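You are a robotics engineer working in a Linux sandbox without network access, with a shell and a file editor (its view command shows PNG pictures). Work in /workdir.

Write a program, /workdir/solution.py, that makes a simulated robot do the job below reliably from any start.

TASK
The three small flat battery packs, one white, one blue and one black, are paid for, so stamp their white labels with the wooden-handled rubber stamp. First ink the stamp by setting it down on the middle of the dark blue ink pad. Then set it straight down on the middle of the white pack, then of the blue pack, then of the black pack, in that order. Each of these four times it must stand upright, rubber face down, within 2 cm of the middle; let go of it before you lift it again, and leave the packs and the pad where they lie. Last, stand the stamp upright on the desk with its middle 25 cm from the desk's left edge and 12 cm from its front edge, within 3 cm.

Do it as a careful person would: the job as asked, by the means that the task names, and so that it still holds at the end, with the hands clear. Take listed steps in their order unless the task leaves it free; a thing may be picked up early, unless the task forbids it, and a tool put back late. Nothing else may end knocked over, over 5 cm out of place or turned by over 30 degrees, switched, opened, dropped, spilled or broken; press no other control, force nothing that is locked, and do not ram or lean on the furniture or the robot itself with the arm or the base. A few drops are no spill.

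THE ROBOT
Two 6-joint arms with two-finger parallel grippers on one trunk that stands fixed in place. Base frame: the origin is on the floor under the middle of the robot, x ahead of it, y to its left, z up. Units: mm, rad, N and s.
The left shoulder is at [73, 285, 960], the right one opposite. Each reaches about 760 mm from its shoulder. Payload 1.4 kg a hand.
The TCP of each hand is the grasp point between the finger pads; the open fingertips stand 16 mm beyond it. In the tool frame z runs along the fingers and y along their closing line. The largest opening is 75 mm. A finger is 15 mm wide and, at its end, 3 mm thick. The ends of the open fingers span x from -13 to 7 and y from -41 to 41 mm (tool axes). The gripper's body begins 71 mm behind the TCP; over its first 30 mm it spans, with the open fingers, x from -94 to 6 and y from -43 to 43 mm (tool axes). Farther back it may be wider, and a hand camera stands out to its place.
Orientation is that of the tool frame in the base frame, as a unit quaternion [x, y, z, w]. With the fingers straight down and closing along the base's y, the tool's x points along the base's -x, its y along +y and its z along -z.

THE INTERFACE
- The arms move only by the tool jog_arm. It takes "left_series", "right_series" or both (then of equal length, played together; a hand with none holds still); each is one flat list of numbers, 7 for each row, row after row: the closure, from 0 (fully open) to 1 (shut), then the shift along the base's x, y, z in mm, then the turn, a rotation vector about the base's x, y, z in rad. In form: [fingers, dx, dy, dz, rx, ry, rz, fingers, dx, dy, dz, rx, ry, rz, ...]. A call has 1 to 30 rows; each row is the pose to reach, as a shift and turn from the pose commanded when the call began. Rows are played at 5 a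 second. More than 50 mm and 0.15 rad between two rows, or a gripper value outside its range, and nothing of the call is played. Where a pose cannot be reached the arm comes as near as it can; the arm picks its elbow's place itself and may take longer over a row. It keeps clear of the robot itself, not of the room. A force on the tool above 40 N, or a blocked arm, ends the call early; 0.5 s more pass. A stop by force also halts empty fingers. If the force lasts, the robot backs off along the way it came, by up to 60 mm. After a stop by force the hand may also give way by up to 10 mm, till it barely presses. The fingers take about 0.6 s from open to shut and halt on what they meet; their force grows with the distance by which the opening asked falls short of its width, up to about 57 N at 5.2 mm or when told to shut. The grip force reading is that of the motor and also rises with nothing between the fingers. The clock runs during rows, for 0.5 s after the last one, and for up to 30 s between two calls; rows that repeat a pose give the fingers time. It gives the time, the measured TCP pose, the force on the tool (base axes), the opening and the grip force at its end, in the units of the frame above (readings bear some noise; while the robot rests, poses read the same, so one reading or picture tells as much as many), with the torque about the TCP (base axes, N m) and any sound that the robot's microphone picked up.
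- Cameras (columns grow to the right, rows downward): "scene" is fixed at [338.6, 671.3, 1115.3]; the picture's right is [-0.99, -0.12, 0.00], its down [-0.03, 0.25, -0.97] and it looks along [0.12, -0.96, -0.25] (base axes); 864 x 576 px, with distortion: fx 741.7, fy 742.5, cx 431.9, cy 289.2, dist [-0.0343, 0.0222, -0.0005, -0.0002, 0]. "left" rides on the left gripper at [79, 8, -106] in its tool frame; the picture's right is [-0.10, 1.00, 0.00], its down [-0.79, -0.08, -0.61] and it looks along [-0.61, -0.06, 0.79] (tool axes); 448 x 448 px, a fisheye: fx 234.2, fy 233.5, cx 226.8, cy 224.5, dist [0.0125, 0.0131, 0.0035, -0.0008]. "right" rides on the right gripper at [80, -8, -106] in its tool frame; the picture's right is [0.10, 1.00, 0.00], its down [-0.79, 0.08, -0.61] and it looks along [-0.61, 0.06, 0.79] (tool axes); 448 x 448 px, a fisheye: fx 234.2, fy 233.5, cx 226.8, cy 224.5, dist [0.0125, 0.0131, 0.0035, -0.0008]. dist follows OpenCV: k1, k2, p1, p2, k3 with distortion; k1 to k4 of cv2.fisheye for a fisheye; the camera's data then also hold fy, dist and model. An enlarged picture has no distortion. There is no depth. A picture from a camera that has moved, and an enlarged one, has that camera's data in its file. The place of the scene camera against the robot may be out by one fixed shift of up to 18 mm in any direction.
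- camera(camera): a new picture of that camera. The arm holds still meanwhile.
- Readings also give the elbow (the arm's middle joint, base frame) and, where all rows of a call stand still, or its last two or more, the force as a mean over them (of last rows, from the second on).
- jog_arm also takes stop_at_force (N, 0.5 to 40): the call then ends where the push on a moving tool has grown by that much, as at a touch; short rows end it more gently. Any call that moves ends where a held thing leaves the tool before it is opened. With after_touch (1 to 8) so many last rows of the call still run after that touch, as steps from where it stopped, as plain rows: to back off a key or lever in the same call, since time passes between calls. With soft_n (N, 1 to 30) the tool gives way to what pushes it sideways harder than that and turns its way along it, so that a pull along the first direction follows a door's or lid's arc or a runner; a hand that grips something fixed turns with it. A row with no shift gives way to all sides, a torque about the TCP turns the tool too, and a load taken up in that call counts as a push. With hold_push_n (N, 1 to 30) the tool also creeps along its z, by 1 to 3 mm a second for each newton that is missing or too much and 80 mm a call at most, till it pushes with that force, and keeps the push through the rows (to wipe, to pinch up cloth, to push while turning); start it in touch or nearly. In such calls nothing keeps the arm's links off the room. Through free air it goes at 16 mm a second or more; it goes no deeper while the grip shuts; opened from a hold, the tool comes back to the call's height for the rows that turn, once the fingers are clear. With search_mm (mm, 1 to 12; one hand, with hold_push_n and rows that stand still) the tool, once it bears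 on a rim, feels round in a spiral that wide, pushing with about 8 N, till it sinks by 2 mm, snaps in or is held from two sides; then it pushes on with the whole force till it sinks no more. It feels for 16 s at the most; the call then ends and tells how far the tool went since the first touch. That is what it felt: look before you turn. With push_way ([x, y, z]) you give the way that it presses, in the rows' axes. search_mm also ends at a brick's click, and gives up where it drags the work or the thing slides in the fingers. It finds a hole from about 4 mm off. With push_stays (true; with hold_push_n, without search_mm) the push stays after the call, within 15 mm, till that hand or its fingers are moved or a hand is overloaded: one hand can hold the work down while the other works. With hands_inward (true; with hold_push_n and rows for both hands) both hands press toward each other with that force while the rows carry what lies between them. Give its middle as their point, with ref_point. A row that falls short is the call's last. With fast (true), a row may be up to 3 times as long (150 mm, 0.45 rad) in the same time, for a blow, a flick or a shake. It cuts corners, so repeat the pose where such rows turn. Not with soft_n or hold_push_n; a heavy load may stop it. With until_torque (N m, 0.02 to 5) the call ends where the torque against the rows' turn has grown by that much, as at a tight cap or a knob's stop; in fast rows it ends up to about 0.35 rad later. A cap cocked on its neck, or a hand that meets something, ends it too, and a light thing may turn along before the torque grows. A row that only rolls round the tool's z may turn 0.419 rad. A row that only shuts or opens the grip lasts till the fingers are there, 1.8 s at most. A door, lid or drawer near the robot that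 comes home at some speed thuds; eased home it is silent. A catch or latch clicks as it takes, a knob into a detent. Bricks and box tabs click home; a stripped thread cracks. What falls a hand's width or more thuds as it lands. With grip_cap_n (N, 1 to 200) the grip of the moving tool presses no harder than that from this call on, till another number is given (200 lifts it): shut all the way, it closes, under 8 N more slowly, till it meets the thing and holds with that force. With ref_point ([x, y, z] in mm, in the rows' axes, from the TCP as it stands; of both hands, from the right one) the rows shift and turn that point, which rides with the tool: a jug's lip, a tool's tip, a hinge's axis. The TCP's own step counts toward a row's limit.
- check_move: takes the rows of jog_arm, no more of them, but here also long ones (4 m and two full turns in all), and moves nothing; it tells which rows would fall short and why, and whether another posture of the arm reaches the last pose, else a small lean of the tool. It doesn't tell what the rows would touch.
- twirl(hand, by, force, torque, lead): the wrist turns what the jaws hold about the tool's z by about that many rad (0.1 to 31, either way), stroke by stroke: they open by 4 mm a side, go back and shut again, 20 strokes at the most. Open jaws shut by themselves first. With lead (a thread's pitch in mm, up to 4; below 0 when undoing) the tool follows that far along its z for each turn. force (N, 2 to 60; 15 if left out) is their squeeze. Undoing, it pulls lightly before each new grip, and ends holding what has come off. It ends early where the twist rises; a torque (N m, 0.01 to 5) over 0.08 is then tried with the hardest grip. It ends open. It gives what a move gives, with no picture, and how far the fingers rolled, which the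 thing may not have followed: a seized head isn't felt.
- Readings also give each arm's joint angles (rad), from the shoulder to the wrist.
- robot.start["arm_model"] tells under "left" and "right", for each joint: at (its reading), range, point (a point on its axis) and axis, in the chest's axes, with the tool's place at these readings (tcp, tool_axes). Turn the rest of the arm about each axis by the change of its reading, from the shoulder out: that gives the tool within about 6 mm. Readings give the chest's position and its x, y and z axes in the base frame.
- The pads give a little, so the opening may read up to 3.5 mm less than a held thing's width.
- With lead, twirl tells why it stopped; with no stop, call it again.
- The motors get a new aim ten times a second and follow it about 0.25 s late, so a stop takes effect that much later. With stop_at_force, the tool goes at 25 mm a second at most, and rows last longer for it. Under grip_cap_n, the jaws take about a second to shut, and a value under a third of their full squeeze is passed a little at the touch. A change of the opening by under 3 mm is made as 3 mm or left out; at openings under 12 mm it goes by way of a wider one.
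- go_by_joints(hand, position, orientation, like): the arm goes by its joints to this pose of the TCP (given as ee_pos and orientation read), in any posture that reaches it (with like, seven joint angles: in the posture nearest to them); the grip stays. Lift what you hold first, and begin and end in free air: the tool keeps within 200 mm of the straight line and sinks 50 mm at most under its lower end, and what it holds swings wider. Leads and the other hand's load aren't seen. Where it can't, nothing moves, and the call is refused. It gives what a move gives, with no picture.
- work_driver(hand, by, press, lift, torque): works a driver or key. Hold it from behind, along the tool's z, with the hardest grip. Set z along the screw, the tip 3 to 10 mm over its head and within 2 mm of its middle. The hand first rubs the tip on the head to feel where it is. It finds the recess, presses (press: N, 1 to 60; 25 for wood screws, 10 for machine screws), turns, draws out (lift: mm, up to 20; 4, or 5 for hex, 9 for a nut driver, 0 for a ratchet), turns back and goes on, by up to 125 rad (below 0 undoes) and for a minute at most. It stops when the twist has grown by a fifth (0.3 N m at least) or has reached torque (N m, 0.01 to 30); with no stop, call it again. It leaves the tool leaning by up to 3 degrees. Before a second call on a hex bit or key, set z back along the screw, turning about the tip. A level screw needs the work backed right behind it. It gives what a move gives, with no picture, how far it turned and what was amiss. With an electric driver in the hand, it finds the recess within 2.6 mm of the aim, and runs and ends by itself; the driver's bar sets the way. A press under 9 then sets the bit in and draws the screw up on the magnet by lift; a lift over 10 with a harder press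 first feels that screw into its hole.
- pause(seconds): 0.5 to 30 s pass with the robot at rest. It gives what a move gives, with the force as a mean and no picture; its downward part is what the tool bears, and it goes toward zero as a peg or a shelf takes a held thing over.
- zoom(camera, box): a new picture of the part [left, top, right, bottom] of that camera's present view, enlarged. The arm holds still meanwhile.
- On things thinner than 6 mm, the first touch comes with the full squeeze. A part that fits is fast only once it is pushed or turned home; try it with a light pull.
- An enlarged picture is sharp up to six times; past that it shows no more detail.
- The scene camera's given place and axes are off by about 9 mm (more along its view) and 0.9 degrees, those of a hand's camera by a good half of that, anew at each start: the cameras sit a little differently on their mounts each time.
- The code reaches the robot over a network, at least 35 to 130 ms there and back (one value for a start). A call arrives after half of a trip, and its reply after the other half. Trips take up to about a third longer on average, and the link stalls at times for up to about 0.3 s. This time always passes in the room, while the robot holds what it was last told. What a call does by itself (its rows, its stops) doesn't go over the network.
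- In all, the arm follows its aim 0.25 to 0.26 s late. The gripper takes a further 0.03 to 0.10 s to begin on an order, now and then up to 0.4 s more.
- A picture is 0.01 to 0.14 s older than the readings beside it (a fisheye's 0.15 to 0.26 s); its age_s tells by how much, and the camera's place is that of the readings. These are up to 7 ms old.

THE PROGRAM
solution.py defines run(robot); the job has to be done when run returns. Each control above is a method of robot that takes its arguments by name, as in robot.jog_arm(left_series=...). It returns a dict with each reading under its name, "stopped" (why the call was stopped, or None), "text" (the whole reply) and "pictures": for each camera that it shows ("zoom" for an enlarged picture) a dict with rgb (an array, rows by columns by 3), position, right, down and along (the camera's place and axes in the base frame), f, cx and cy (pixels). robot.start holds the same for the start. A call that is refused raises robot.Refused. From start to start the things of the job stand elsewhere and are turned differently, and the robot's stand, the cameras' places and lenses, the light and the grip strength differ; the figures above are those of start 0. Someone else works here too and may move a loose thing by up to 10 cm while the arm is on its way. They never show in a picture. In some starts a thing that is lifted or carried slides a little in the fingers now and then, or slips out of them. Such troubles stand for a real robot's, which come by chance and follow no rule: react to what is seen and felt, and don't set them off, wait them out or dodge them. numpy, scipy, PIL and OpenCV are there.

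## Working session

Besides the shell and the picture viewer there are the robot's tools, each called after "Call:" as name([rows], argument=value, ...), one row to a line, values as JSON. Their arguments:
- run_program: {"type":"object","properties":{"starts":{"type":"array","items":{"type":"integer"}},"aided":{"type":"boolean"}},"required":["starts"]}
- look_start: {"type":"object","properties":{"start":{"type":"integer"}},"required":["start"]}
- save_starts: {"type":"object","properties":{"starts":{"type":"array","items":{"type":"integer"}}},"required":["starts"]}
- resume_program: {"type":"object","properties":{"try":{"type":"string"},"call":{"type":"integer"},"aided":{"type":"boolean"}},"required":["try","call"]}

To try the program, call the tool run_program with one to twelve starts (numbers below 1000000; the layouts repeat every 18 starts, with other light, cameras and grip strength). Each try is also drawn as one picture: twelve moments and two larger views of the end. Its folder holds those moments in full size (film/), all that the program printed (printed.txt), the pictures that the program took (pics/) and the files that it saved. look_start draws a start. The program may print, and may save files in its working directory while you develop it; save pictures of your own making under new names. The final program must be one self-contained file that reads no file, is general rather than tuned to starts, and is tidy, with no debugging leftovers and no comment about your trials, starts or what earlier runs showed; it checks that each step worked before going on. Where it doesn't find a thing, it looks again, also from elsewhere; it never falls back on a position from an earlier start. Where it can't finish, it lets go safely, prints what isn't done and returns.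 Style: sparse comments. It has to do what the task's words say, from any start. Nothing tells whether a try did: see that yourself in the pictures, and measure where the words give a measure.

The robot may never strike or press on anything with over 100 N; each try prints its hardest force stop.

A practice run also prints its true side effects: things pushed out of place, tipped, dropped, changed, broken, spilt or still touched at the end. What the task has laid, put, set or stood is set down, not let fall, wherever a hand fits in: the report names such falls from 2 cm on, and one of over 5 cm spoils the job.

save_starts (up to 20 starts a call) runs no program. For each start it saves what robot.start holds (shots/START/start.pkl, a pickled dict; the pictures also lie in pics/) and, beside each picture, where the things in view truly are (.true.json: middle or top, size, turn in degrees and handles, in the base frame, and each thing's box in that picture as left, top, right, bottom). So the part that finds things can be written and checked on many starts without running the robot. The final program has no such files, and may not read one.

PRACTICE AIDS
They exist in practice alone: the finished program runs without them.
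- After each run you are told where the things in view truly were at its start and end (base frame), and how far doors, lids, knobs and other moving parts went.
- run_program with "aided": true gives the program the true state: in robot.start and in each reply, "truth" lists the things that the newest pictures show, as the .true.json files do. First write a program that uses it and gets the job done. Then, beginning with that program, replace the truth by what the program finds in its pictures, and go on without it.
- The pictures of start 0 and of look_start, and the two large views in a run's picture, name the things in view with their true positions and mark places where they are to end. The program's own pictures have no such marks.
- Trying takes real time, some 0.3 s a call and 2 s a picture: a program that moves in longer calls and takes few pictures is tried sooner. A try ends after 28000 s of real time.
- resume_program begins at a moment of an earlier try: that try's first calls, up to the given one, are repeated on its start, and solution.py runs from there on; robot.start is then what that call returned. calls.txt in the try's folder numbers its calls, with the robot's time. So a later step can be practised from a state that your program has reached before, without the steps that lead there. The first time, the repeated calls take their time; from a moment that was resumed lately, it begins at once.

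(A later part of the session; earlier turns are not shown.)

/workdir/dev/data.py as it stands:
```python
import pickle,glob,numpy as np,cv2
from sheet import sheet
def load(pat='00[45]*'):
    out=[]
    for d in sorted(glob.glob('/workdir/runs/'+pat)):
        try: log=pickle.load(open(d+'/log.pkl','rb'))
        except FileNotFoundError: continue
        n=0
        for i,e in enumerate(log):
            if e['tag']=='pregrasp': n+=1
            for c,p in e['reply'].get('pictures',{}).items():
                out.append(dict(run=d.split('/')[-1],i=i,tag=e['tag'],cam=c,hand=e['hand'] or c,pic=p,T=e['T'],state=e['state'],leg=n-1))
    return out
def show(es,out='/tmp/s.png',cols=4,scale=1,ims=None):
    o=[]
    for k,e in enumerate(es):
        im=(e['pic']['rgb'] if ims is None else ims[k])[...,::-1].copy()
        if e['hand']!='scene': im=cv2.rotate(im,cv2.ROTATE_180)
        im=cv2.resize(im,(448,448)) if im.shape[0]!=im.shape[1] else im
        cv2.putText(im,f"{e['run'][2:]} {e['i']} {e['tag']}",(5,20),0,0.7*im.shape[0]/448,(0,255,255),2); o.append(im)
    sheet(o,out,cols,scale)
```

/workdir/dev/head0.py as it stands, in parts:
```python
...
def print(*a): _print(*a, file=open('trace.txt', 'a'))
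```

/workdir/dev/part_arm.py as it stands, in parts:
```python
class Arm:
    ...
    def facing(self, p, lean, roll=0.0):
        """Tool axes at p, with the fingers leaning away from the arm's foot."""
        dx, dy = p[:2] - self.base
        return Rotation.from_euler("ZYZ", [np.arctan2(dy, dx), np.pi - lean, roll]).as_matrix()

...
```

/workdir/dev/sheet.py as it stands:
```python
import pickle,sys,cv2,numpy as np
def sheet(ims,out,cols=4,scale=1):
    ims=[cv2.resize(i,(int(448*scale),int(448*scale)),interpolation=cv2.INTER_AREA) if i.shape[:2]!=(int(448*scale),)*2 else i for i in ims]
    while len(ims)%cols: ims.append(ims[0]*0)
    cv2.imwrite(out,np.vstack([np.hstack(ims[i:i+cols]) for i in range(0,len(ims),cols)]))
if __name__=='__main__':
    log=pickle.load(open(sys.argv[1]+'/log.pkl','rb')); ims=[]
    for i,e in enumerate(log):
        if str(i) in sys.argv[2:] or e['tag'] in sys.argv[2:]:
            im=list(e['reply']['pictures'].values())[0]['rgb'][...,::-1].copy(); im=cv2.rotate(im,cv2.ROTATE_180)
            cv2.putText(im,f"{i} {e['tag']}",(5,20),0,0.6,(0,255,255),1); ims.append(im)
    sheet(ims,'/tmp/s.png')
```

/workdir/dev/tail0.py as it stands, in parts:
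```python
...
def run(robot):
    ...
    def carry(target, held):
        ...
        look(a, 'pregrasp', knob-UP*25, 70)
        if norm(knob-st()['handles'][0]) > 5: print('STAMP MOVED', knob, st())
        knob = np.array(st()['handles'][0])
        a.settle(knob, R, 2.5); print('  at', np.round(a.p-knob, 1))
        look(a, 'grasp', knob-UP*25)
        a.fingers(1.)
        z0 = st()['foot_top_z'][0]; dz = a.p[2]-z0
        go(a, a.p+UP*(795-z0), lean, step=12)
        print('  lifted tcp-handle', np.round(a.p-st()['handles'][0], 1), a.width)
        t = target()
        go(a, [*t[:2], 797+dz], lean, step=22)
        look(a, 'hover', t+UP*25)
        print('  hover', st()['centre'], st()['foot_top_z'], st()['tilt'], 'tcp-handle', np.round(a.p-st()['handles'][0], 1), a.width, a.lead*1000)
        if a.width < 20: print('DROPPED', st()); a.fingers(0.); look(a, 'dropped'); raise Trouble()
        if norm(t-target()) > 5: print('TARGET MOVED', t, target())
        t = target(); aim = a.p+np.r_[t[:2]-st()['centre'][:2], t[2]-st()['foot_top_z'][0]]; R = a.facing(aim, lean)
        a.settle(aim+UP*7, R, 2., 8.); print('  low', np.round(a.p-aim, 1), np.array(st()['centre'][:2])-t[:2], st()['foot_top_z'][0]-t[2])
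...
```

```bash
cd /workdir; grep -E "MOVED|DROPPED" runs/010*/trace.txt; for s in 200 201 202 203 204 205 206 207; do echo == $s; grep -E "lifted|hover|AFTER" runs/010_start$s/trace.txt | sed -E 's/\[\[.*//' | paste - - - | sed -E 's/ +/ /g; s/hover \[[^]]*\]//; s/tcp-handle//g' | cut -c1-200; done
```

```text
== 200
 lifted  [1.9 2.2 2.5] 29.7	  [795.0, 874.0] 1  [ 3.9 -1.1 1. ] 29.7 	 AFTER [ 1. -1.] 0 [771.0, 849.0] target moved [0. 0. 0.]
 lifted  [ 0.7 -0.4 1.8] 30.0	  [797.0, 876.0] 0  [ 0.2 -2.4 0.3] 30.0 	 AFTER [ 2. -1.] 0 [770.0, 848.0] target moved [0. 0. 0.]
 lifted  [ 2.4 -0.6 3.5] 30.0	  [797.0, 875.0] 0  [2.4 0.9 2.7] 30.0 	 AFTER [3. 2.] 0 [770.0, 848.0] target moved [0. 0. 0.]
 lifted  [0.4 0. 0. ] 30.0	  [798.0, 876.0] 0  [-0.2 2. -0.7] 30.0 	 AFTER [2. 1.] 0 [770.0, 848.0] target moved [0. 0. 0.]
 lifted  [3.9 0.8 0.6] 29.4	  [796.0, 875.0] 1  [3. 4. 3.6] 29.4 	 AFTER [3. 2.] 0 [760.0, 838.0] target moved [0. 0. 0.]
== 201
 lifted  [1.8 2.2 2.7] 29.5	  [793.0, 872.0] 1  [3.6 0.4 2.7] 29.5 	 AFTER [2. 0.] 0 [771.0, 849.0] target moved [0. 0. 0.]
 lifted  [0.7 0.8 1.8] 29.5	  [799.0, 878.0] 1  [ 2.9 -0.1 -1. ] 29.5 	 AFTER [2. 0.] 0 [770.0, 848.0] target moved [0. 0. 0.]
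 lifted  [-0.3 -0.8 -0.1] 29.5	  [794.0, 872.0] 1  [-1.8 0.6 -0.1] 29.5 	 AFTER [2. 1.] 0 [770.0, 848.0] target moved [0. 0. 0.]
 lifted  [1.6 0.3 2.5] 29.5	  [792.0, 872.0] 1  [-0.6 2.1 2.8] 29.5 	 AFTER [1. 2.] 0 [770.0, 848.0] target moved [0. 0. 0.]
 lifted  [-3.7 -6.4 1.2] 29.2	  [800.0, 884.0] 6  [-0.4 -1.3 -3.2] 29.2 	 AFTER [ 1. -1.] 0 [760.0, 838.0] target moved [0. 0. 0.]
== 202
 lifted  [-0.4 4. 2. ] 30.0	  [794.0, 872.0] 1  [-0.2 1.7 1.6] 30.0 	 AFTER [2. 0.] 0 [771.0, 849.0] target moved [0. 0. 0.]
 lifted  [-2.4 2.1 0.2] 29.9	  [798.0, 877.0] 1  [-1.7 -0.1 -2.5] 29.9 	 AFTER [ 2. -1.] 0 [770.0, 848.0] target moved [0. 0. 0.]
 lifted  [0.4 0.6 2.2] 29.6	  [795.0, 874.0] 1  [1.4 3.2 2.3] 29.6 	 AFTER [2. 1.] 0 [770.0, 848.0] target moved [0. 0. 0.]
 lifted  [1.3 0.6 2.3] 29.6	  [796.0, 875.0] 1  [-0.4 3.8 2.7] 29.6 	 AFTER [1. 2.] 0 [770.0, 848.0] target moved [0. 0. 0.]
 lifted  [-3.3 -1.1 -0.3] 29.6	  [799.0, 878.0] 1  [-1.9 1. -5.8] 29.6 	 AFTER [1. 0.] 0 [760.0, 838.0] target moved [0. 0. 0.]
== 203
 lifted  [ 1.3 -1.3 3.2] 29.6	  [796.0, 874.0] 1  [ 3. -2.9 2.4] 29.6 	 AFTER [2. 1.] 0 [771.0, 849.0] target moved [0. 0. 0.]
 lifted  [ 1.1 -1.3 2.4] 29.6	  [796.0, 875.0] 0  [ 0.4 -1.5 0.3] 29.6 	 AFTER [3. 1.] 0 [770.0, 848.0] target moved [0. 0. 0.]
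 lifted  [3.1 0.4 3.4] 29.6	  [793.0, 873.0] 1  [3. 0.4 3.6] 29.6 	 AFTER [2. 2.] 0 [770.0, 848.0] target moved [0. 0. 0.]
 lifted  [-1.1 -0.5 -0.4] 29.9	  [796.0, 875.0] 1  [-0.7 -2. -0.9] 29.9 	 AFTER [1. 3.] 0 [770.0, 848.0] target moved [1. 0. 0.]
 lifted  [10.2 5.4 3.3] 27.5	  [795.0, 876.0] 2  [ 7. 3.1 -0.3] 27.5 	 AFTER [3. 1.] 0 [760.0, 838.0] target moved [0. 0. 0.]
== 204
 lifted  [ 3.4 -1.1 1.4] 29.7	  [795.0, 874.0] 1  [ 2.2 -0.8 0.6] 29.7 	 AFTER [ 1. -1.] 0 [771.0, 849.0] target moved [0. 0. 0.]
 lifted  [-1.6 0.2 -2.6] 29.9	  [795.0, 873.0] 0  [-1. -1.5 -4.3] 29.9 	 AFTER [ 3. -2.] 0 [770.0, 848.0] target moved [0. 0. 0.]
 lifted  [1.9 1.1 2.6] 29.7	  [799.0, 877.0] 0  [ 0.4 -0.7 -0.1] 29.7 	 AFTER [ 5. -2.] 0 [770.0, 848.0] target moved [0. 0. 0.]
 lifted  [ 1.5 -0.3 2.1] 29.9	  [795.0, 874.0] 0  [ 1.4 -0.1 2.3] 29.9 	 AFTER [3. 0.] 0 [770.0, 848.0] target moved [0. 0. 0.]
 lifted  [ 0. -0.9 1.2] 29.7	  [789.0, 869.0] 2  [1.7 2.2 8.8] 29.7 	 AFTER [1. 3.] 0 [760.0, 838.0] target moved [0. 0. 0.]
== 205
 lifted  [-0.1 6.9 3.2] 28.8	  [793.0, 873.0] 1  [1.8 3.4 2.6] 28.8 	 AFTER [ 1. -2.] 0 [771.0, 849.0] target moved [0. 0. 0.]
 lifted  [-1.7 4.2 2.2] 28.8	  [794.0, 873.0] 1  [0.6 0.7 0.9] 28.8 	 AFTER [3. 0.] 0 [770.0, 848.0] target moved [0. 0. 0.]
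 lifted  [-0.9 0.4 1.6] 29.3	  [800.0, 878.0] 0  [-0.7 -1.6 -0.5] 29.3 	 AFTER [4. 0.] 0 [770.0, 848.0] target moved [0. 0. 0.]
 lifted  [ 2.4 -1.3 1.3] 29.0	  [795.0, 874.0] 1  [1.1 3.8 1.6] 29.0 	 AFTER [2. 1.] 0 [770.0, 848.0] target moved [0. 0. 0.]
 lifted  [-1.7 -3.3 5.5] 29.5	  [796.0, 875.0] 2  [-1.7 0.7 0.8] 29.5 	 AFTER [2. 0.] 0 [760.0, 838.0] target moved [0. 0. 0.]
== 206
 lifted  [1.9 1.8 1.1] 29.7	  [793.0, 872.0] 1  [2.1 2.7 2.5] 29.7 	 AFTER [ 3. -4.] 0 [771.0, 849.0] target moved [0. 0. 0.]
 lifted  [ 0.8 -0.3 2.6] 28.6	  [792.0, 873.0] 2  [ 1.2 -3.4 1.8] 28.2 	 AFTER [4. 1.] 0 [770.0, 848.0] target moved [0. 0. 0.]
 lifted  [6.2 0. 4.8] 26.0	  [795.0, 874.0] 2  [7.9 0.2 4.6] 26.0 	 AFTER [ 5. -1.] 0 [770.0, 848.0] target moved [0. 0. 0.]
 lifted  [0.7 1. 4. ] 29.0	  [798.0, 876.0] 0  [-0.6 -1.2 2.6] 29.0 	 AFTER [3. 2.] 0 [770.0, 848.0] target moved [0. 0. 0.]
 lifted  [ 2.5 4.8 -1. ] 29.7	  [797.0, 875.0] 0  [ 2.7 3.7 -6.2] 29.7 	 AFTER [4. 0.] 0 [760.0, 838.0] target moved [0. 0. 0.]
== 207
 lifted  [-11.5 9. 0.2] 28.8	  [796.0, 875.0] 0  [-9.3 6. -0.9] 28.8 	 AFTER [ 1. -2.] 0 [771.0, 849.0] target moved [0. 0. 0.]
 lifted  [-8.4 9.2 0.2] 28.6	  [799.0, 877.0] 0  [-5.9 0.1 -4.4] 28.6 	 AFTER [ 2. -1.] 0 [770.0, 848.0] target moved [0. 0. 0.]
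 lifted  [0.3 1.1 1.9] 28.6	  [790.0, 870.0] 1  [-1.7 11.6 4.5] 28.6 	 AFTER [3. 0.] 0 [770.0, 848.0] target moved [0. 0. 0.]
 lifted  [-2.1 9. 4. ] 28.8	  [801.0, 879.0] 0  [-1.6 0.1 -1.1] 28.8 	 AFTER [1. 0.] 0 [770.0, 848.0] target moved [0. 0. 0.]
 lifted  [0.5 0.9 0.5] 28.8	  [790.0, 869.0] 1  [-6.4 18.8 8.4] 28.8 	 AFTER [0. 1.] 0 [760.0, 838.0] target moved [0. 0. 0.]
```

```bash
cd /workdir/dev && cat > t6.py <<'E'
from data import *
from scipy.spatial.transform import Rotation as Rot
def proj(c, P):
    X = (np.atleast_2d(P)-c['position'])@np.column_stack([c['right'], c['down'], c['along']])
    r = np.hypot(X[:, 0], X[:, 1]); k = c['dist']; th = np.arctan2(r, X[:, 2])
    s = th*(1+k[0]*th**2+k[1]*th**4+k[2]*th**6+k[3]*th**8)/r
    return np.c_[c['cx']+c['f']*X[:, 0]*s, c['cy']+c['fy']*X[:, 1]*s]
D=[e for e in load('0[01][450]*') if e['tag']=='corner_high' or (e['tag']=='survey' and e['hand']=='right')]
ims=[];es=[]
for e in D[:24]:
    h=e['hand']; p=np.array(e['state'][h+'_ee_pos']); R=Rot.from_quat(e['state'][h+'_orientation']).as_matrix(); c=e['pic']
    A=R.T@np.column_stack([c['right'], c['down'], c['along']])
    print(e['run'],h,np.round(R.T@(np.array(c['position'])-p),1),np.round(A[:,2],3),np.round(A[:,0],3),round(c['f'],1),round(c['cx'],1),round(c['cy'],1))
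    im=cv2.resize(c['rgb'],None,fx=2,fy=2,interpolation=cv2.INTER_CUBIC)
    for u in proj(c,p+np.array([[x,y,16] for x in(-6,0,6) for y in (-37.5,37.5)])@R.T): cv2.circle(im,tuple(np.int32(u*2+1)),2,(255,0,0),-1)
    im=np.uint8(255*(im/255.)**0.6)
    ims.append(im[300:748,224:672]);es.append(e)
show(es[:12],ims=ims[:12])
E
python3 t6.py
```

```text
004_start1 left [  79.5    6.8 -106. ] [-0.61  -0.058  0.79 ] [-0.096  0.995 -0.002] 234.2 226.8 224.5
004_start1 right [  79.7   -8.6 -105.8] [-0.609  0.06   0.791] [ 0.097  0.995 -0.   ] 234.2 226.8 224.5
004_start15 left [  80.2    7.4 -106.1] [-0.609 -0.058  0.791] [-0.095  0.995 -0.   ] 234.2 226.8 224.5
004_start15 right [  80.3   -7.8 -105.8] [-0.61   0.061  0.79 ] [ 0.098  0.995 -0.001] 234.2 226.8 224.5
004_start16 left [  79.     6.9 -106. ] [-0.61  -0.059  0.791] [-0.098  0.995 -0.001] 234.2 226.8 224.5
004_start16 right [  79.8   -8.1 -105.3] [-0.609  0.058  0.791] [0.097 0.995 0.001] 234.2 226.8 224.5
005_start0 left [  78.4    7.7 -106. ] [-0.61  -0.062  0.79 ] [-0.098  0.995  0.002] 234.2 226.8 224.5
005_start0 right [  79.1   -7.7 -105.3] [-0.611  0.059  0.789] [0.097 0.995 0.001] 234.2 226.8 224.5
005_start10 left [  79.9    8.3 -105.9] [-0.61 -0.06  0.79] [-0.097  0.995  0.001] 234.2 226.8 224.5
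005_start10 right [  79.6   -6.9 -105.5] [-0.609  0.059  0.791] [ 0.096  0.995 -0.001] 234.2 226.8 224.5
005_start11 left [  80.4    7.9 -106.2] [-0.609 -0.061  0.791] [-0.098  0.995  0.001] 234.2 226.8 224.5
005_start11 right [  80.2   -7.4 -106.2] [-0.611  0.058  0.79 ] [0.097 0.995 0.002] 234.2 226.8 224.5
005_start12 left [  76.2    7.8 -103.4] [-0.61 -0.06  0.79] [-0.096  0.995  0.002] 234.2 226.8 224.5
005_start12 right [  78.9   -7.7 -105.5] [-0.609  0.061  0.791] [ 0.099  0.995 -0.001] 234.2 226.8 224.5
005_start2 left [  80.    9. -106.] [-0.609 -0.059  0.791] [-0.096  0.995  0.   ] 234.2 226.8 224.5
005_start2 right [  79.9   -6.9 -105.7] [-0.609  0.06   0.791] [0.098 0.995 0.   ] 234.2 226.8 224.5
005_start3 left [  78.6    8.3 -105.9] [-0.611 -0.061  0.79 ] [-0.098  0.995  0.001] 234.2 226.8 224.5
005_start3 right [  79.2   -7.6 -105.6] [-0.61  0.06  0.79] [ 0.098  0.995 -0.001] 234.2 226.8 224.5
005_start4 left [  78.6    7.7 -106.3] [-0.607 -0.061  0.792] [-0.098  0.995  0.001] 234.2 226.8 224.5
005_start4 right [  79.3   -8.3 -105.9] [-0.609  0.059  0.791] [0.098 0.995 0.001] 234.2 226.8 224.5
005_start5 left [  78.7    6.6 -104.2] [-0.609 -0.059  0.791] [-0.097  0.995 -0.   ] 234.2 226.8 224.5
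005_start5 right [  80.3   -8.3 -105.6] [-0.609  0.058  0.791] [0.098 0.995 0.002] 234.2 226.8 224.5
005_start6 left [  80.1    6.9 -105.8] [-0.61  -0.061  0.79 ] [-0.096  0.995  0.002] 234.2 226.8 224.5
005_start6 right [  80.2   -8.6 -105.9] [-0.61  0.06  0.79] [0.099 0.995 0.001] 234.2 226.8 224.5
```

View /tmp/s.png

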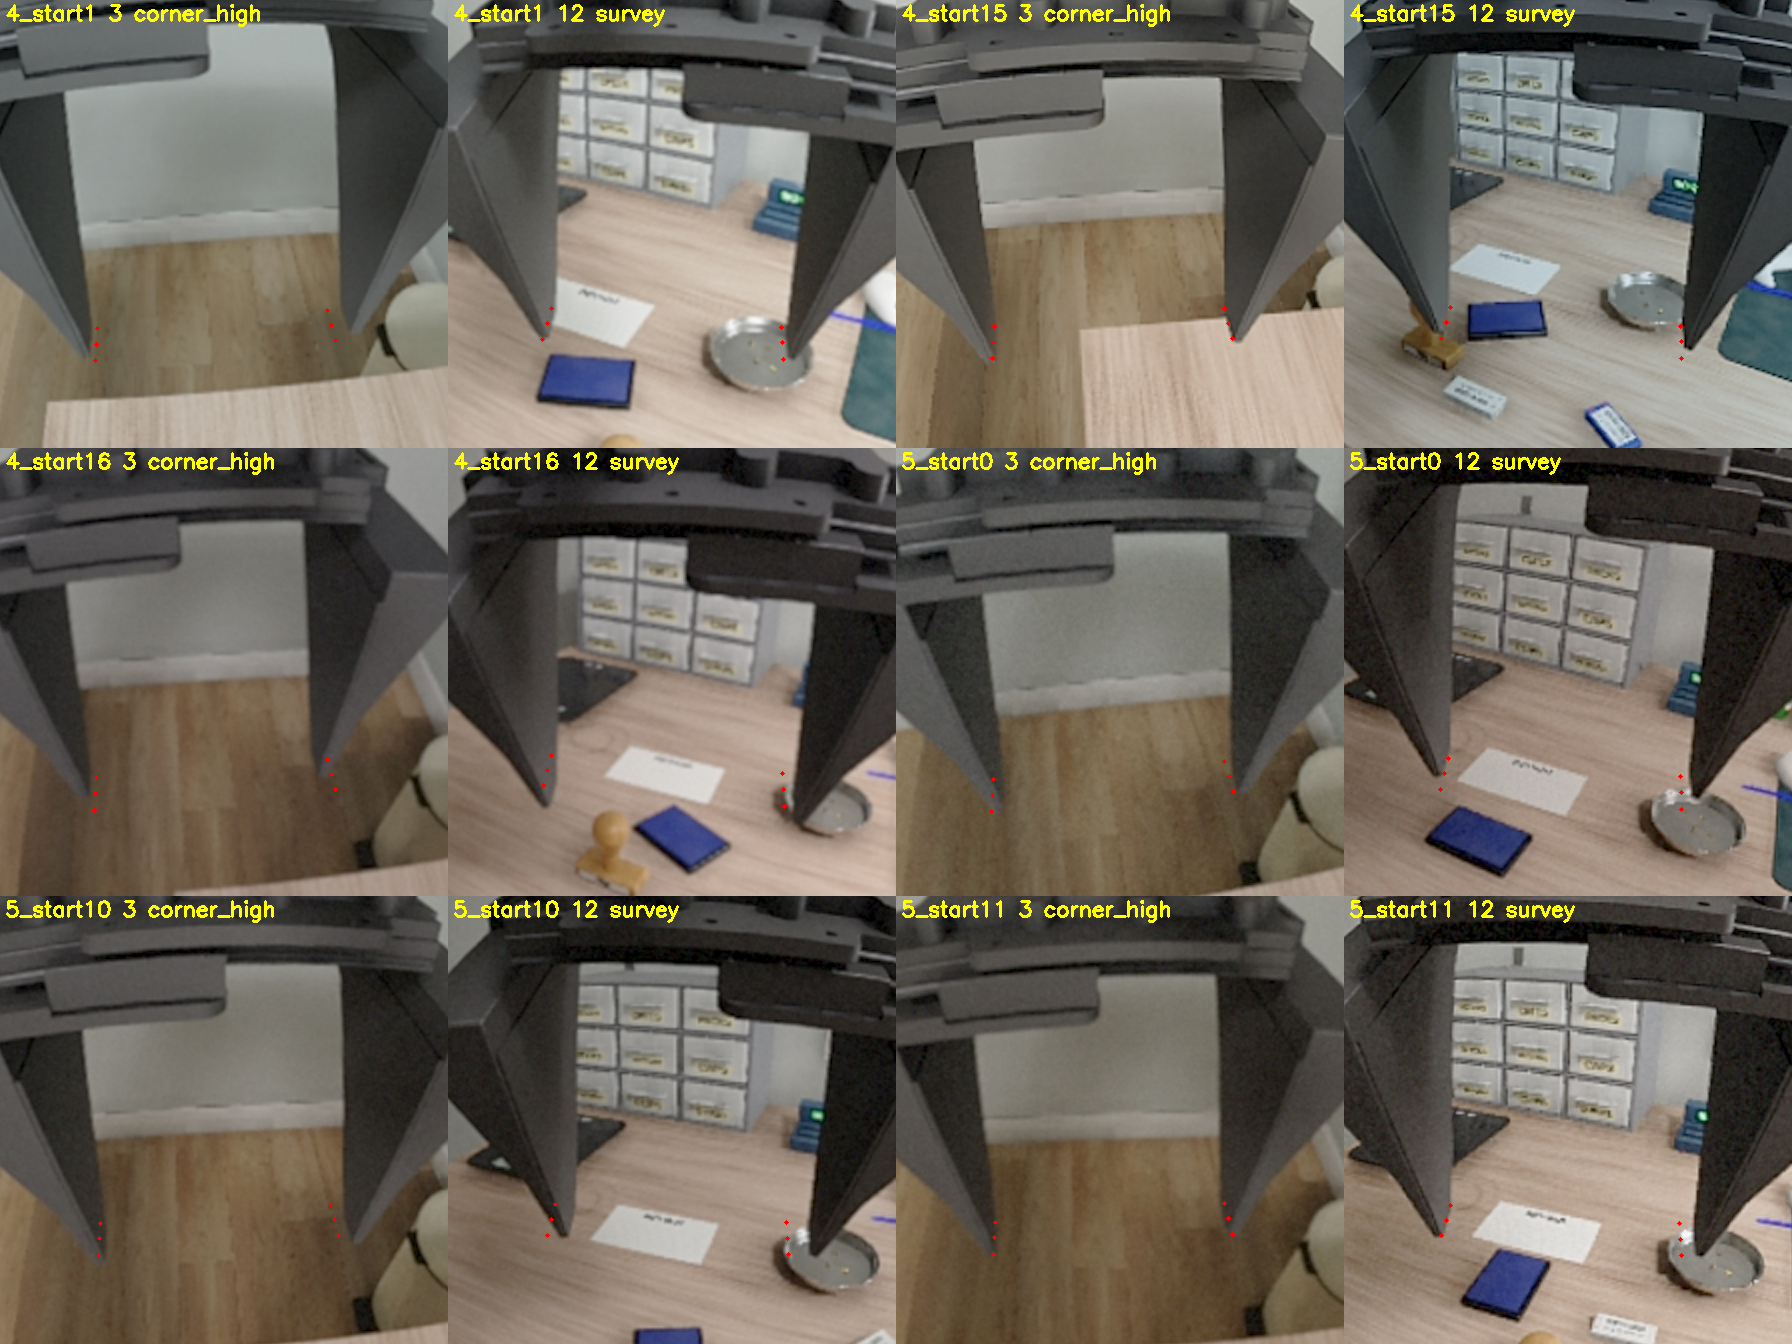

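```bash
cd /workdir/dev && cat > t7.py <<'E'
from data import *
D=load('0[01][450]*')
import collections
print(collections.Counter(e['tag'] for e in D))
# exposure and colour of zoom against full picture
for k,e in enumerate(D):
    if e['tag'] in('hover_zoom',) and e['leg']==1:
        f=D[k-1]['pic']; z=e['pic']
        u,v=np.meshgrid(np.arange(448.),np.arange(448.)); x=(u-z['cx'])/z['f']; y=(v-z['cy'])/z['f']; r=np.hypot(x,y)+1e-9; th=np.arctan(r); kk=f['dist']
        s=th*(1+kk[0]*th**2+kk[1]*th**4+kk[2]*th**6+kk[3]*th**8)/r
        w=cv2.remap(f['rgb'],np.float32(f['cx']+f['f']*x*s),np.float32(f['cy']+f['fy']*y*s),cv2.INTER_CUBIC)
        sh=cv2.phaseCorrelate(np.float32(w[...,1]),np.float32(z['rgb'][...,1]))[0]
        print(e['run'],np.round(z['rgb'].mean((0,1))/w.mean((0,1)),3),round(z['f']),np.round(sh,2),np.round(np.array(z['position'])-f['position'],2), sorted(z.keys()) if k<30 else '')
E
python3 t7.py
```

```text
Counter({'pregrasp': 115, 'grasp': 115, 'grasp_zoom': 115, 'hover': 115, 'hover_zoom': 115, 'low': 115, 'after': 115, 'after_zoom': 115, 'start': 69, 'survey': 46, 'pregrasp_zoom': 40, 'corner_high': 23, 'corner_low': 23, 'scene': 23})
004_start1 [1.086 1.091 1.096] 459 [0.65 0.98] [0.  0.1 0. ] ['age_s', 'along', 'cx', 'cy', 'down', 'f', 'position', 'rgb', 'right']
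004_start15 [1.015 1.014 1.014] 443 [0.66 0.68] [0.  0.  0.1] 
004_start16 [0.935 0.932 0.929] 458 [0.5  0.53] [0.  0.  0.1] 
005_start0 [1.016 1.018 1.019] 470 [0.79 0.58] [0. 0. 0.] 
005_start10 [0.95  0.95  0.949] 452 [0.66 0.64] [0. 0. 0.] 
005_start11 [0.932 0.931 0.931] 466 [0.78 0.73] [0. 0. 0.] 
005_start12 [0.897 0.896 0.894] 451 [0.72 0.64] [0. 0. 0.] 
005_start2 [1.096 1.098 1.1  ] 459 [0.77 0.58] [0. 0. 0.] 
005_start3 [1.083 1.084 1.086] 444 [0.77 0.23] [ 0.   0.  -0.1] 
005_start4 [1.02  1.021 1.022] 457 [0.69 0.69] [ 0.1 -0.3 -0.1] 
005_start5 [0.984 0.985 0.985] 463 [0.61 0.62] [0. 0. 0.] 
005_start6 [0.958 0.958 0.957] 453 [0.64 0.8 ] [-0.3 -0.1  0.1] 
005_start7 [1.047 1.048 1.049] 462 [0.64 0.64] [0. 0. 0.] 
005_start8 [1.005 1.005 1.006] 440 [0.78 0.7 ] [0. 0. 0.] 
005_start9 [1.032 1.034 1.034] 448 [0.37 0.34] [ 0.  -0.1 -0.1] 
010_start200 [0.953 0.953 0.952] 455 [0.58 0.48] [0. 0. 0.] 
010_start201 [0.948 0.948 0.946] 450 [0.46 0.37] [ 0.  -0.1  0. ] 
010_start202 [1.079 1.082 1.083] 459 [0.5 0.5] [0. 0. 0.] 
010_start203 [0.977 0.977 0.977] 459 [0.7  0.61] [0. 0. 0.] 
010_start204 [1.059 1.059 1.06 ] 470 [0.8 0.8] [0. 0. 0.] 
010_start205 [0.915 0.913 0.912] 458 [0.71 0.55] [0. 0. 0.] 
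010_start206 [0.945 0.944 0.943] 444 [0.74 0.74] [0. 0. 0.] 
010_start207 [1.105 1.108 1.111] 464 [0.74 0.79] [0. 0. 0.] 
```

```bash
cd /workdir/dev && python3 - <<'E'
from data import *
D=load('0[01][450]*')
es=[e for e in D if e['tag']=='hover_zoom' and e['leg']==1][:20]
show(es,cols=5,scale=0.85)
E
```

```text
(no output)
```

View /tmp/s.png

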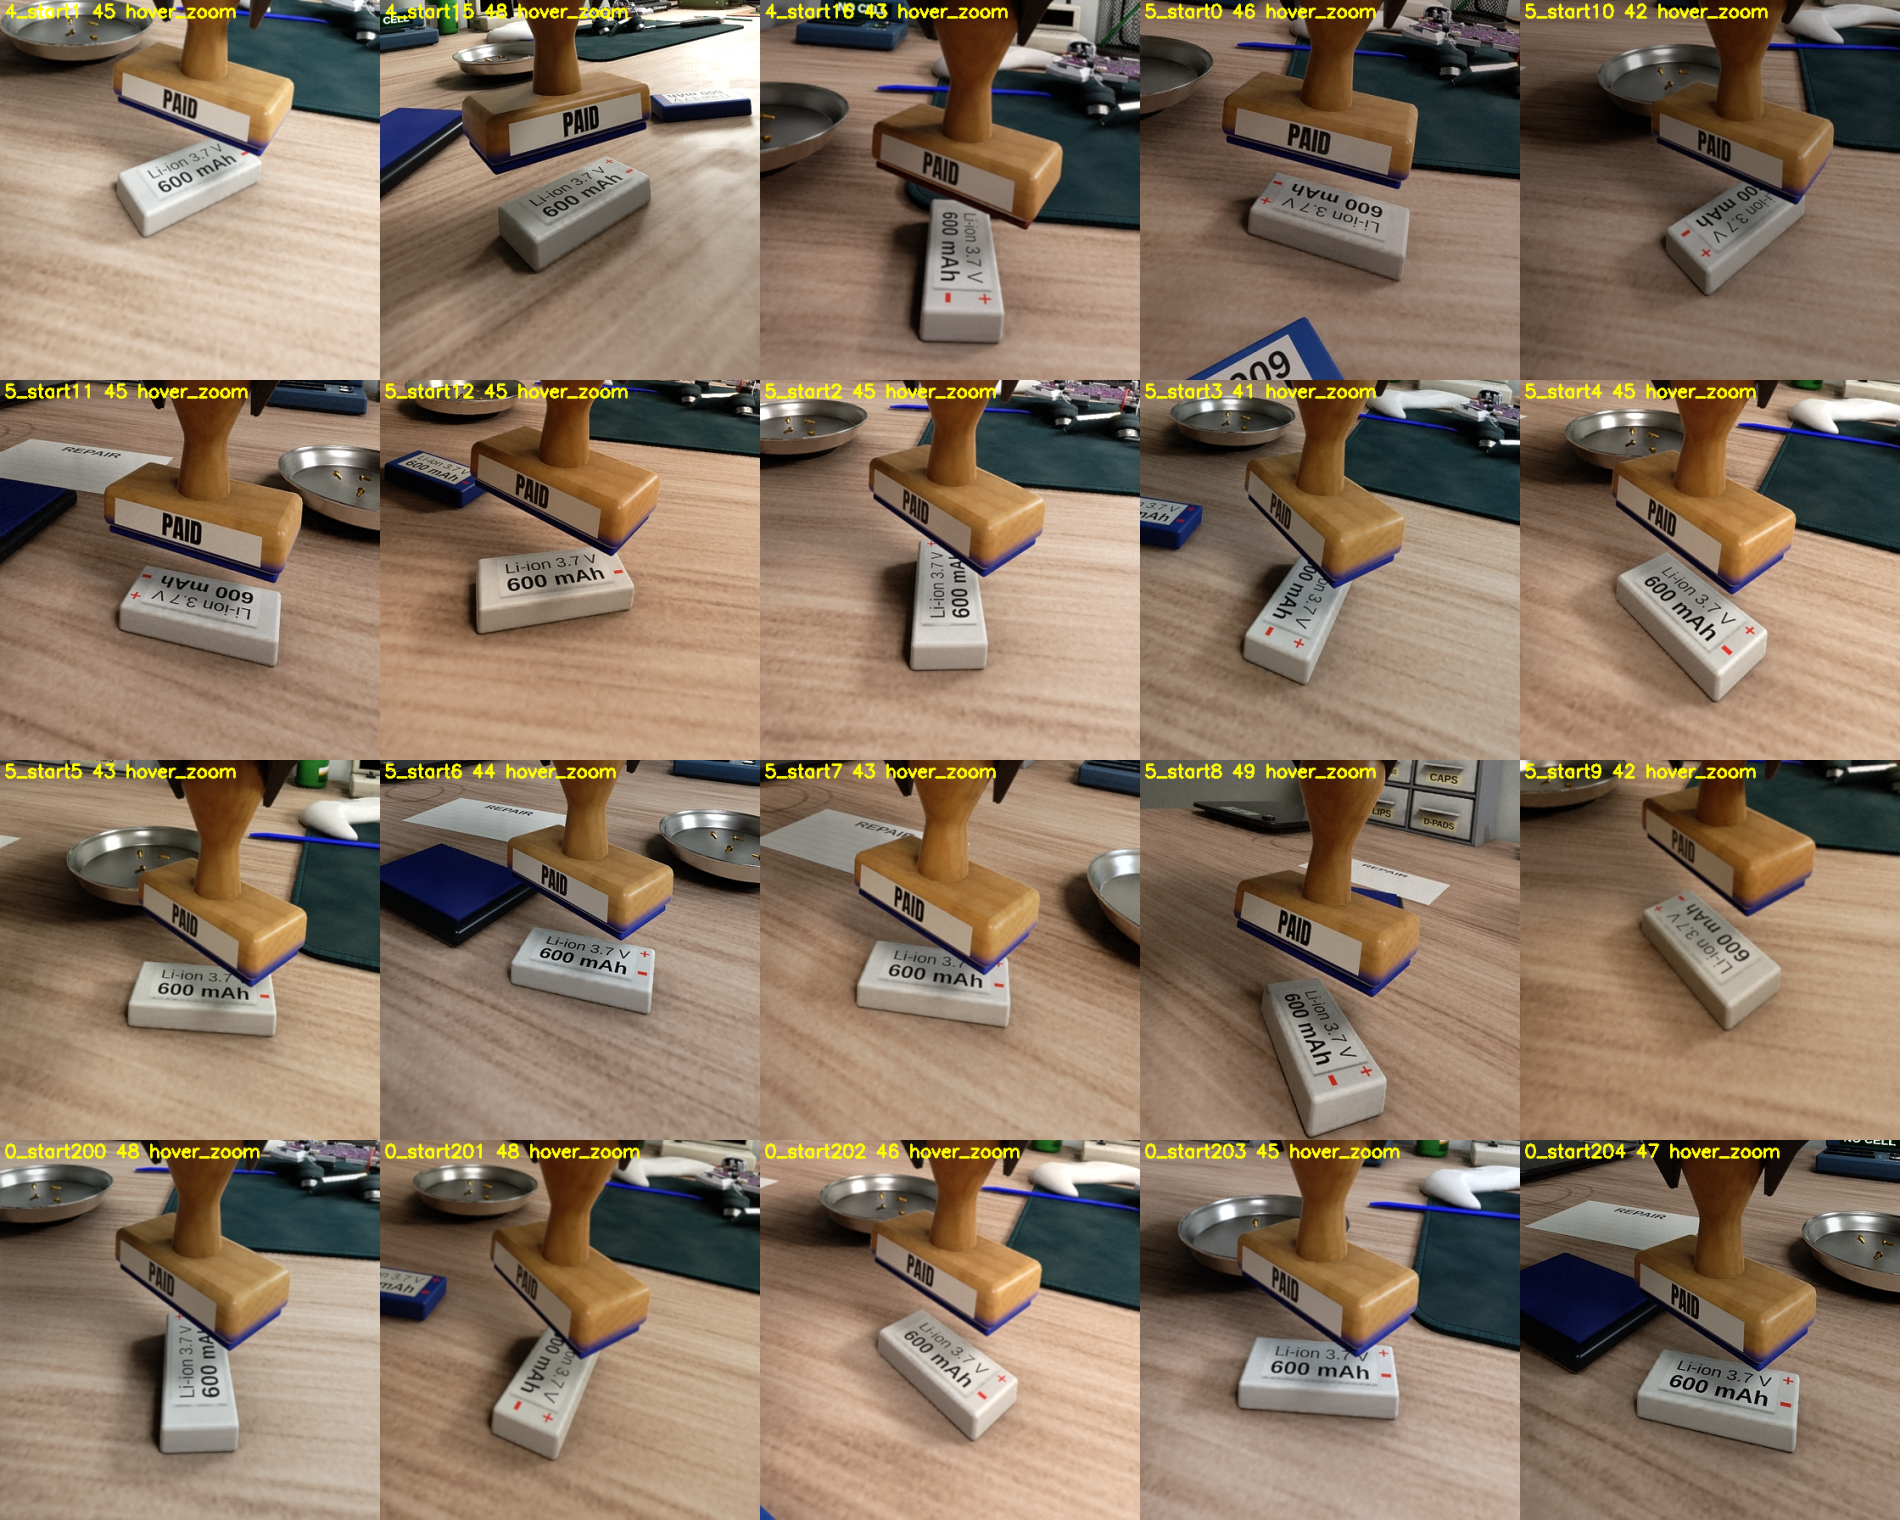

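```bash
cd /workdir/dev && cat > part_head.py <<'E'
"""Inks the rubber stamp, stamps the white, blue and black packs, and stands it at its place."""
import cv2
import numpy as np
from numpy.linalg import norm
from scipy.spatial.transform import Rotation

UP = np.array([0.0, 0.0, 1.0])
DESK_Z = 760.0


class Trouble(Exception):
    pass


def unit(v):
    return v / np.maximum(norm(v, axis=-1, keepdims=True), 1e-9)


def turn(v):
    return cv2.Rodrigues(np.asarray(v, float))[0]


def turn_between(a, b):
    return Rotation.from_matrix(b @ a.T).as_rotvec()

E
cat > vis.py <<'E'
from part_head import *
WOOD, WHITE, BLUE, BLACK, OTHER = 1, 2, 3, 4, 5


def slab(length, width, low, high, bevel=0.0):
    corners = np.array([[1, 1, 1], [1, -1, 1], [-1, -1, 1], [-1, 1, 1]], float)
    half = np.array([length, width, high - low]) / 2
    box = np.vstack([corners, -corners])
    cuts = [half - bevel * (1 - axis) for axis in np.eye(3)] if bevel else [half]
    return np.vstack([box * cut for cut in cuts]) + UP * (low + high) / 2


def lathe(*profile):
    around = np.linspace(0, 2 * np.pi, 16, endpoint=False)
    return np.array([[r * np.cos(t), r * np.sin(t), z] for z, r in profile for t in around])


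class Shape:
    def __init__(self, *parts):
        self.colours = [part[0] for part in parts]
        self.facing = np.array([part[2] if len(part) > 2 else [0, 0, 0] for part in parts], float)
        self.points = np.vstack([part[1] for part in parts])
        self.ends = np.cumsum([0] + [len(part[1]) for part in parts])
        self.height = self.points[:, 2].max()
        self.radius = norm(self.points - UP * self.height / 2, axis=1).max()


def pack(colour, L=54, W=24, H=10, bev=0.7, ll=37, lw=19):
    return Shape((colour, slab(L, W, 0, H, bev)), (WHITE, slab(ll, lw, H, H)))


def stamp(L=62, W=32, lo=5, hi=18, bev=1.5, ll=48, l0=6, l1=15.5, r0=8.5, zn=33, rn=7.3, z1=40, r1=9, r2=14.5, r3=15.5, r4=13.5, r5=8, top=78):
    return Shape((OTHER, slab(58, 28, 0, lo)), (WOOD, slab(L, W, lo, hi, bev)),
                 (WHITE, slab(ll, 0, l0, l1) + [0, W / 2, 0], [0, 1, 0]),
                 (WHITE, slab(ll, 0, l0, l1) - [0, W / 2, 0], [0, -1, 0]),
                 (WOOD, lathe((hi, r0), (zn, rn))), (WOOD, lathe((zn, rn), (z1, r1))),
                 (WOOD, lathe((z1, r1), (54, r2), (62, r3), (69, r4), (75, r5), (top, 1))))


def pad(L=85, W=60, H=11, bev=1.5, ll=79, lw=54, h0=9.5):
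    return Shape((BLACK, slab(L, W, 0, h0, bev)), (BLUE, slab(ll, lw, h0, H)))


SHAPES = {"stamp": stamp(), "ink pad": pad(), "white pack": pack(WHITE), "blue pack": pack(BLUE), "black pack": pack(BLACK)}


class View:
    def __init__(self, picture, shift=0.0, desk=None):
        self.at = np.array(picture["position"]) + shift
        self.axes = np.column_stack([picture[key] for key in ("right", "down", "along")])
        self.focal = np.array([picture["f"], picture.get("fy", picture["f"])])
        self.centre = np.array([picture["cx"], picture["cy"]]) - 0.5
        self.bend = picture.get("dist")
        rgb = cv2.GaussianBlur(np.float32(picture["rgb"]), (0, 0), 0.6) + 6
        r, g, b = np.log(rgb).transpose(2, 0, 1)
        self.tones = np.dstack([r - g, g - b, np.log(rgb.mean(2))])
        if self.bend is not None:
            v, u = np.indices(r.shape)
            self.tones[np.hypot(u - self.centre[0], v - self.centre[1]) > 240] = np.nan

    def project(self, points):
        x = (points - self.at) @ self.axes
        r = np.maximum(norm(x[..., :2], axis=-1, keepdims=True), 1e-9)
        angle = np.minimum(np.arctan2(r, x[..., 2:]), 1.5)
        if self.bend is None:
            spread = np.tan(angle)
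        else:
            spread = angle * np.polyval([*self.bend[::-1], 1], angle ** 2)
        return self.centre + self.focal * x[..., :2] * spread / r

    def sample(self, points):
        return cv2.remap(self.tones, np.float32(self.project(points)), None, cv2.INTER_LINEAR,
                         borderValue=(np.nan,) * 3)


def desk_tone(tones):
    a, b, l = tones[np.isfinite(tones[..., 0])].T
    likely = (a > 0.04) & (b > 0.04) & (b < 0.4) & (l > 3.8)
    return np.median([a[likely], b[likely], l[likely]], axis=1) if likely.sum() > 20 else np.array([0.15, 0.17, 4.9])


def evidence(tones):
    desk = desk_tone(tones)
    a, b, l = np.moveaxis(tones - desk, -1, 0)
    wood = np.minimum((b - 0.22) / 0.1, (a + 0.03) / 0.05)
    blue = (-0.25 - tones[..., 1]) / 0.15
    white = np.minimum.reduce([(-a - b - 0.1) / 0.06, (l + 0.9) / 0.25, -blue])
    black = np.minimum((-l - 1.3) / 0.3, -blue)
    maps = np.clip(np.nan_to_num([0 * a, wood, white, blue, black, 0 * a]), -1, 1)
    return np.float32(maps)


class Patch:
    def __init__(self, view, centre, half, scale):
        self.at, self.scale, self.size = view.at, scale, int(2 * half * scale)
        along = unit(centre - view.at)
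        right = unit(np.cross(view.axes[:, 1], along))
        self.axes = np.column_stack([right, np.cross(along, right), along])
        self.focal = scale * norm(centre - view.at)
        v, u = (np.indices((self.size,) * 2) - self.size / 2) / self.focal
        self.tones = view.sample(self.at + np.dstack([u, v, np.ones_like(u)]) @ self.axes.T)
        self.maps = evidence(self.tones)

    def draw(self, shape, p, R):
        x = (shape.points @ R.T + (p - self.at)) @ self.axes
        uv = np.int32(16 * (self.size / 2 + self.focal * x[:, :2] / np.maximum(x[:, 2:], 10)))
        shown = shape.facing @ R.T @ (self.at - p) >= 16 * shape.facing.any(1)
        image = np.zeros((self.size,) * 2, np.uint8)
        for k in np.flatnonzero(shown):
            cv2.fillConvexPoly(image, cv2.convexHull(uv[shape.ends[k]:shape.ends[k + 1]]), shape.colours[k], shift=4)
        return image

    def score(self, shape, p, R):
        image = self.draw(shape, p, R).ravel()
        inside = np.flatnonzero(image)
        return self.maps.reshape(6, -1)[image[inside], inside].sum() / self.scale ** 2

    def hide(self, shape, p, R):
        self.maps[:, cv2.dilate(self.draw(shape, p, R), np.ones((3, 3))) > 0] = 0


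def climb(score, spread, rounds=16, count=36):
    random = np.random.default_rng(0)
    mean, cov = np.zeros(len(spread)), np.diag(np.square(spread, dtype=float))
    for _ in range(rounds):
        steps = random.multivariate_normal(0 * mean, cov, count // 2)
        steps = np.vstack([steps, -steps])
        best = steps[np.argsort([-score(mean + step) for step in steps])[:count // 4]]
        mean, cov = mean + best.mean(0), 0.4 * cov + 0.6 * best.T @ best / len(best)
    return mean


def refine(patch, shape, p, R, sz=8.0, st=0.06, w=4.0, spread=(3, 3, 3, .03, .03, .1), rounds=18):
    mid = p + R[:, 2] * shape.height / 2

    def pose(x):
        axes = turn(x[3:]) @ R
        return mid + patch.axes @ x[:3] - axes[:, 2] * shape.height / 2, axes

    def score(x):
        at, axes = pose(x)
        return patch.score(shape, at, axes) - w * (((at[2] - p[2]) / sz) ** 2 + (1 - axes[2, 2] ** 2) / st ** 2)
    return pose(climb(score, spread, rounds))
E
cat > ev.py <<'E'
from data import *
from vis import *
NAMES={'stamp':'rubber stamp','ink pad':'open ink pad','white pack':'white cell pack','blue pack':'blue cell pack','black pack':'black cell pack'}
TARGETS=['ink pad','white pack','blue pack','black pack']
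def truth(e,n):
    t=e['T'][NAMES[n]]; c=np.array(t['centre']); 
    z=c[2]-39 if n=='stamp' else 760.
    return np.r_[c[:2],z], turn([0,0,np.radians(t['turn'] if 'turn' in t else t['yaw'])])
PAL=np.array([[0,0,0],[255,160,0],[255,255,255],[0,80,255],[255,0,255],[0,255,0]],np.uint8)
def overlay(patch,items):
    t=np.nan_to_num(patch.tones); g=np.exp(t[...,2]); rgb=np.dstack([np.exp(t[...,0]),np.ones_like(g),np.exp(-t[...,1])]); rgb=rgb/rgb.mean(2,keepdims=True)*g[...,None]
    im=np.uint8(np.clip(rgb,0,255)); ev=np.uint8(np.clip(np.tensordot(np.maximum(patch.maps,0),PAL.astype(float),(0,0)),0,255))
    for sh,p,R in items:
        d=patch.draw(sh,p,R); edge=(cv2.dilate(d,np.ones((2,2)))!=cv2.erode(d,np.ones((2,2))))
        im[edge]=(0,255,0); ev[edge]=(255,0,0)
    return cv2.resize(im,(448,448),interpolation=cv2.INTER_NEAREST),cv2.resize(ev,(448,448),interpolation=cv2.INTER_NEAREST)
E
python3 - <<'E'
import sys; sys.path.insert(0,'/workdir/dev')
from data import *
D=load('005_start3'); print(D[5]['T']['rubber stamp'], D[5]['T']['blue cell pack'])
E
```

```text
{'name': 'rubber stamp', 'centre': [400.0, 36.0, 799.0], 'size': [62.0, 32.0, 78.0], 'yaw': -90.0, 'tilt': 0, 'foot_top_z': [760.0, 838.0], 'handles': [[400.0, 36.0, 821.0]]} {'name': 'blue cell pack', 'centre': [536.0, -139.0, 765.0], 'size': [54.0, 24.0, 10.0], 'yaw': -81.0, 'tilt': 0, 'foot_top_z': [760.0, 770.0]}
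```

```bash
cd /workdir/dev && cat > t8.py <<'E'
from ev import *
import time,sys
D=load('0[01][450]*')
tag=sys.argv[1]; leg=int(sys.argv[2])
es=[e for e in D if e['tag']==tag and e['leg']==leg][:24]
ims=[];ee=[]
for e in es:
    t0=time.time(); v=View(e['pic']); n=TARGETS[leg]
    ps,Rs=truth(e,'stamp'); pt,Rt=truth(e,n)
    P=Patch(v,ps+UP*39,60,1); p,R=refine(P,SHAPES['stamp'],ps,Rs,spread=(8,8,8,.02,.02,.1),rounds=8)
    P=Patch(v,p+UP*39,50,2); p,R=refine(P,SHAPES['stamp'],p,R,sz=20)
    Q=Patch(v,pt+UP*5,65,1); Q.hide(SHAPES['stamp'],p,R); q,S=refine(Q,SHAPES[n],pt+p-ps,Rt,spread=(5,5,3,.02,.02,.1),rounds=8)
    Q=Patch(v,q+UP*5,SHAPES[n].radius+10,2.5); Q.hide(SHAPES['stamp'],p,R); q,S=refine(Q,SHAPES[n],q,S,sz=20)
    dv=(q-p)-(pt-ps)
    print(e['run'],'stamp',np.round(p-ps,1),'rel',np.round(dv,1),'range %.1f'%(norm(q-p)-norm(pt-ps)),'tilt',np.round(np.degrees(R[:2,2]),1),np.round(np.degrees(S[:2,2]),1),'%.2fs'%(time.time()-t0))
    ims+=[*overlay(P,[(SHAPES['stamp'],p,R)]),*overlay(Q,[(SHAPES[n],q,S)])]; ee+=[e]*4
show(ee[:48],ims=ims[:48],cols=8,scale=.55)
E
python3 t8.py hover 1
```

```text
004_start1 stamp [17.6  3.6  5.3] rel [-3.9 -3.6  5.3] range -5.2 tilt [-1.8 -2.7] [-2.8 -1.5] 0.28s
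004_start15 stamp [ 12.2 -14.3   0.3] rel [ 4.8 -6.8 -2.3] range 4.5 tilt [ 1.6 -1.4] [-0.3  0.1] 0.28s
004_start16 stamp [ 11.9  -5.1 -16.5] rel [-9.5  0.5  7.2] range -5.6 tilt [ 0.9 -0.9] [-1.  -0.9] 0.27s
005_start0 stamp [11.  -2.  -3.1] rel [-0.3 -2.3 -0.1] range 0.6 tilt [ 0.9 -4.4] [ 3.7 -1.5] 0.28s
005_start10 stamp [ 15.3  -8.6 -10.2] rel [-3.2 -5.4  4.5] range -4.0 tilt [0.  0.9] [-0.6 -1.3] 0.29s
005_start11 stamp [ 5.9 -3.1 -3.6] rel [-5.9 -3.5  5.6] range -5.2 tilt [0.4 0.9] [1.8 0.6] 0.27s
005_start12 stamp [5.2 6.2 4.1] rel [-5.3 -0.1  3.8] range -3.6 tilt [-1.2 -2.4] [ 2.  -0.6] 0.27s
005_start2 stamp [ 9.9  2.5 -2.8] rel [-7.3 -1.3  5.7] range -5.7 tilt [ 0.7 -0.3] [-0.8 -2.1] 0.26s
005_start3 stamp [ 11.3  11.3 -11.4] rel [-7.4 -2.5  6.8] range -7.0 tilt [ 2.  -2.9] [0.3 0.1] 0.27s
005_start4 stamp [ 1.1  9.5 -4.2] rel [-1.  -3.9  1. ] range -0.8 tilt [-0.4 -3.5] [-1.  -5.9] 0.28s
005_start5 stamp [ 15.    0.4 -14.9] rel [-6.4 -3.2  4.6] range -4.3 tilt [2.5 0.5] [3.4 2.1] 0.28s
005_start6 stamp [17.9  3.4 -4.9] rel [-6.4 -4.8  5. ] range -4.2 tilt [0.6 2.1] [-0.7  0.1] 0.28s
005_start7 stamp [ 6.5  7.7 -6.4] rel [-6.4 -4.4  7.5] range -7.5 tilt [-0.4 -1.9] [1.2 0.2] 0.27s
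005_start8 stamp [  6.7   6.1 -18.7] rel [ 3.2  1.5 -4.8] range 4.9 tilt [ 3.9 -1.5] [ 2.5 -4. ] 0.27s
005_start9 stamp [17.   1.4  3.3] rel [-5.1  0.3  3. ] range -2.2 tilt [-5.4  5.1] [-2.3 -8.9] 0.27s
010_start200 stamp [ 7.9 -0.3 -7.5] rel [-9.  -2.4  5.6] range -4.1 tilt [-1.   0.9] [ 1.3 -0.9] 0.26s
010_start201 stamp [ 12.9   7.5 -15.1] rel [-9.4 -2.4  7. ] range -6.4 tilt [ 0.4 -2.2] [-0.7 -2.5] 0.27s
010_start202 stamp [ 16.8   6.1 -12.3] rel [-4.4 -2.5  2.3] range -1.9 tilt [ 1.  -2.2] [ 1.4 -5.2] 0.28s
010_start203 stamp [ 2.6  4.  -6. ] rel [-7.1 -3.7  5.3] range -4.9 tilt [0.5 0.8] [1.8 0.5] 0.27s
010_start204 stamp [ 13.4   1.8 -17.4] rel [-13.2  -7.6   9.8] range -4.3 tilt [-0.9  1.1] [ 1.  -0.4] 0.28s
010_start205 stamp [14.8  8.7 -4.9] rel [-7.2 -4.5  7.8] range -7.1 tilt [ 0.4 -2.3] [-0.6 -0.4] 0.26s
010_start206 stamp [  3.    5.3 -18.1] rel [ 6.6  6.2 -7.5] range 8.9 tilt [3.5 0.6] [ 0.9 -5.3] 0.26s
010_start207 stamp [38.8 -5.5 -1.2] rel [-15.4  -1.1   4.6] range 0.7 tilt [-8.3  3.4] [ -1.1 -11.1] 0.27s
```

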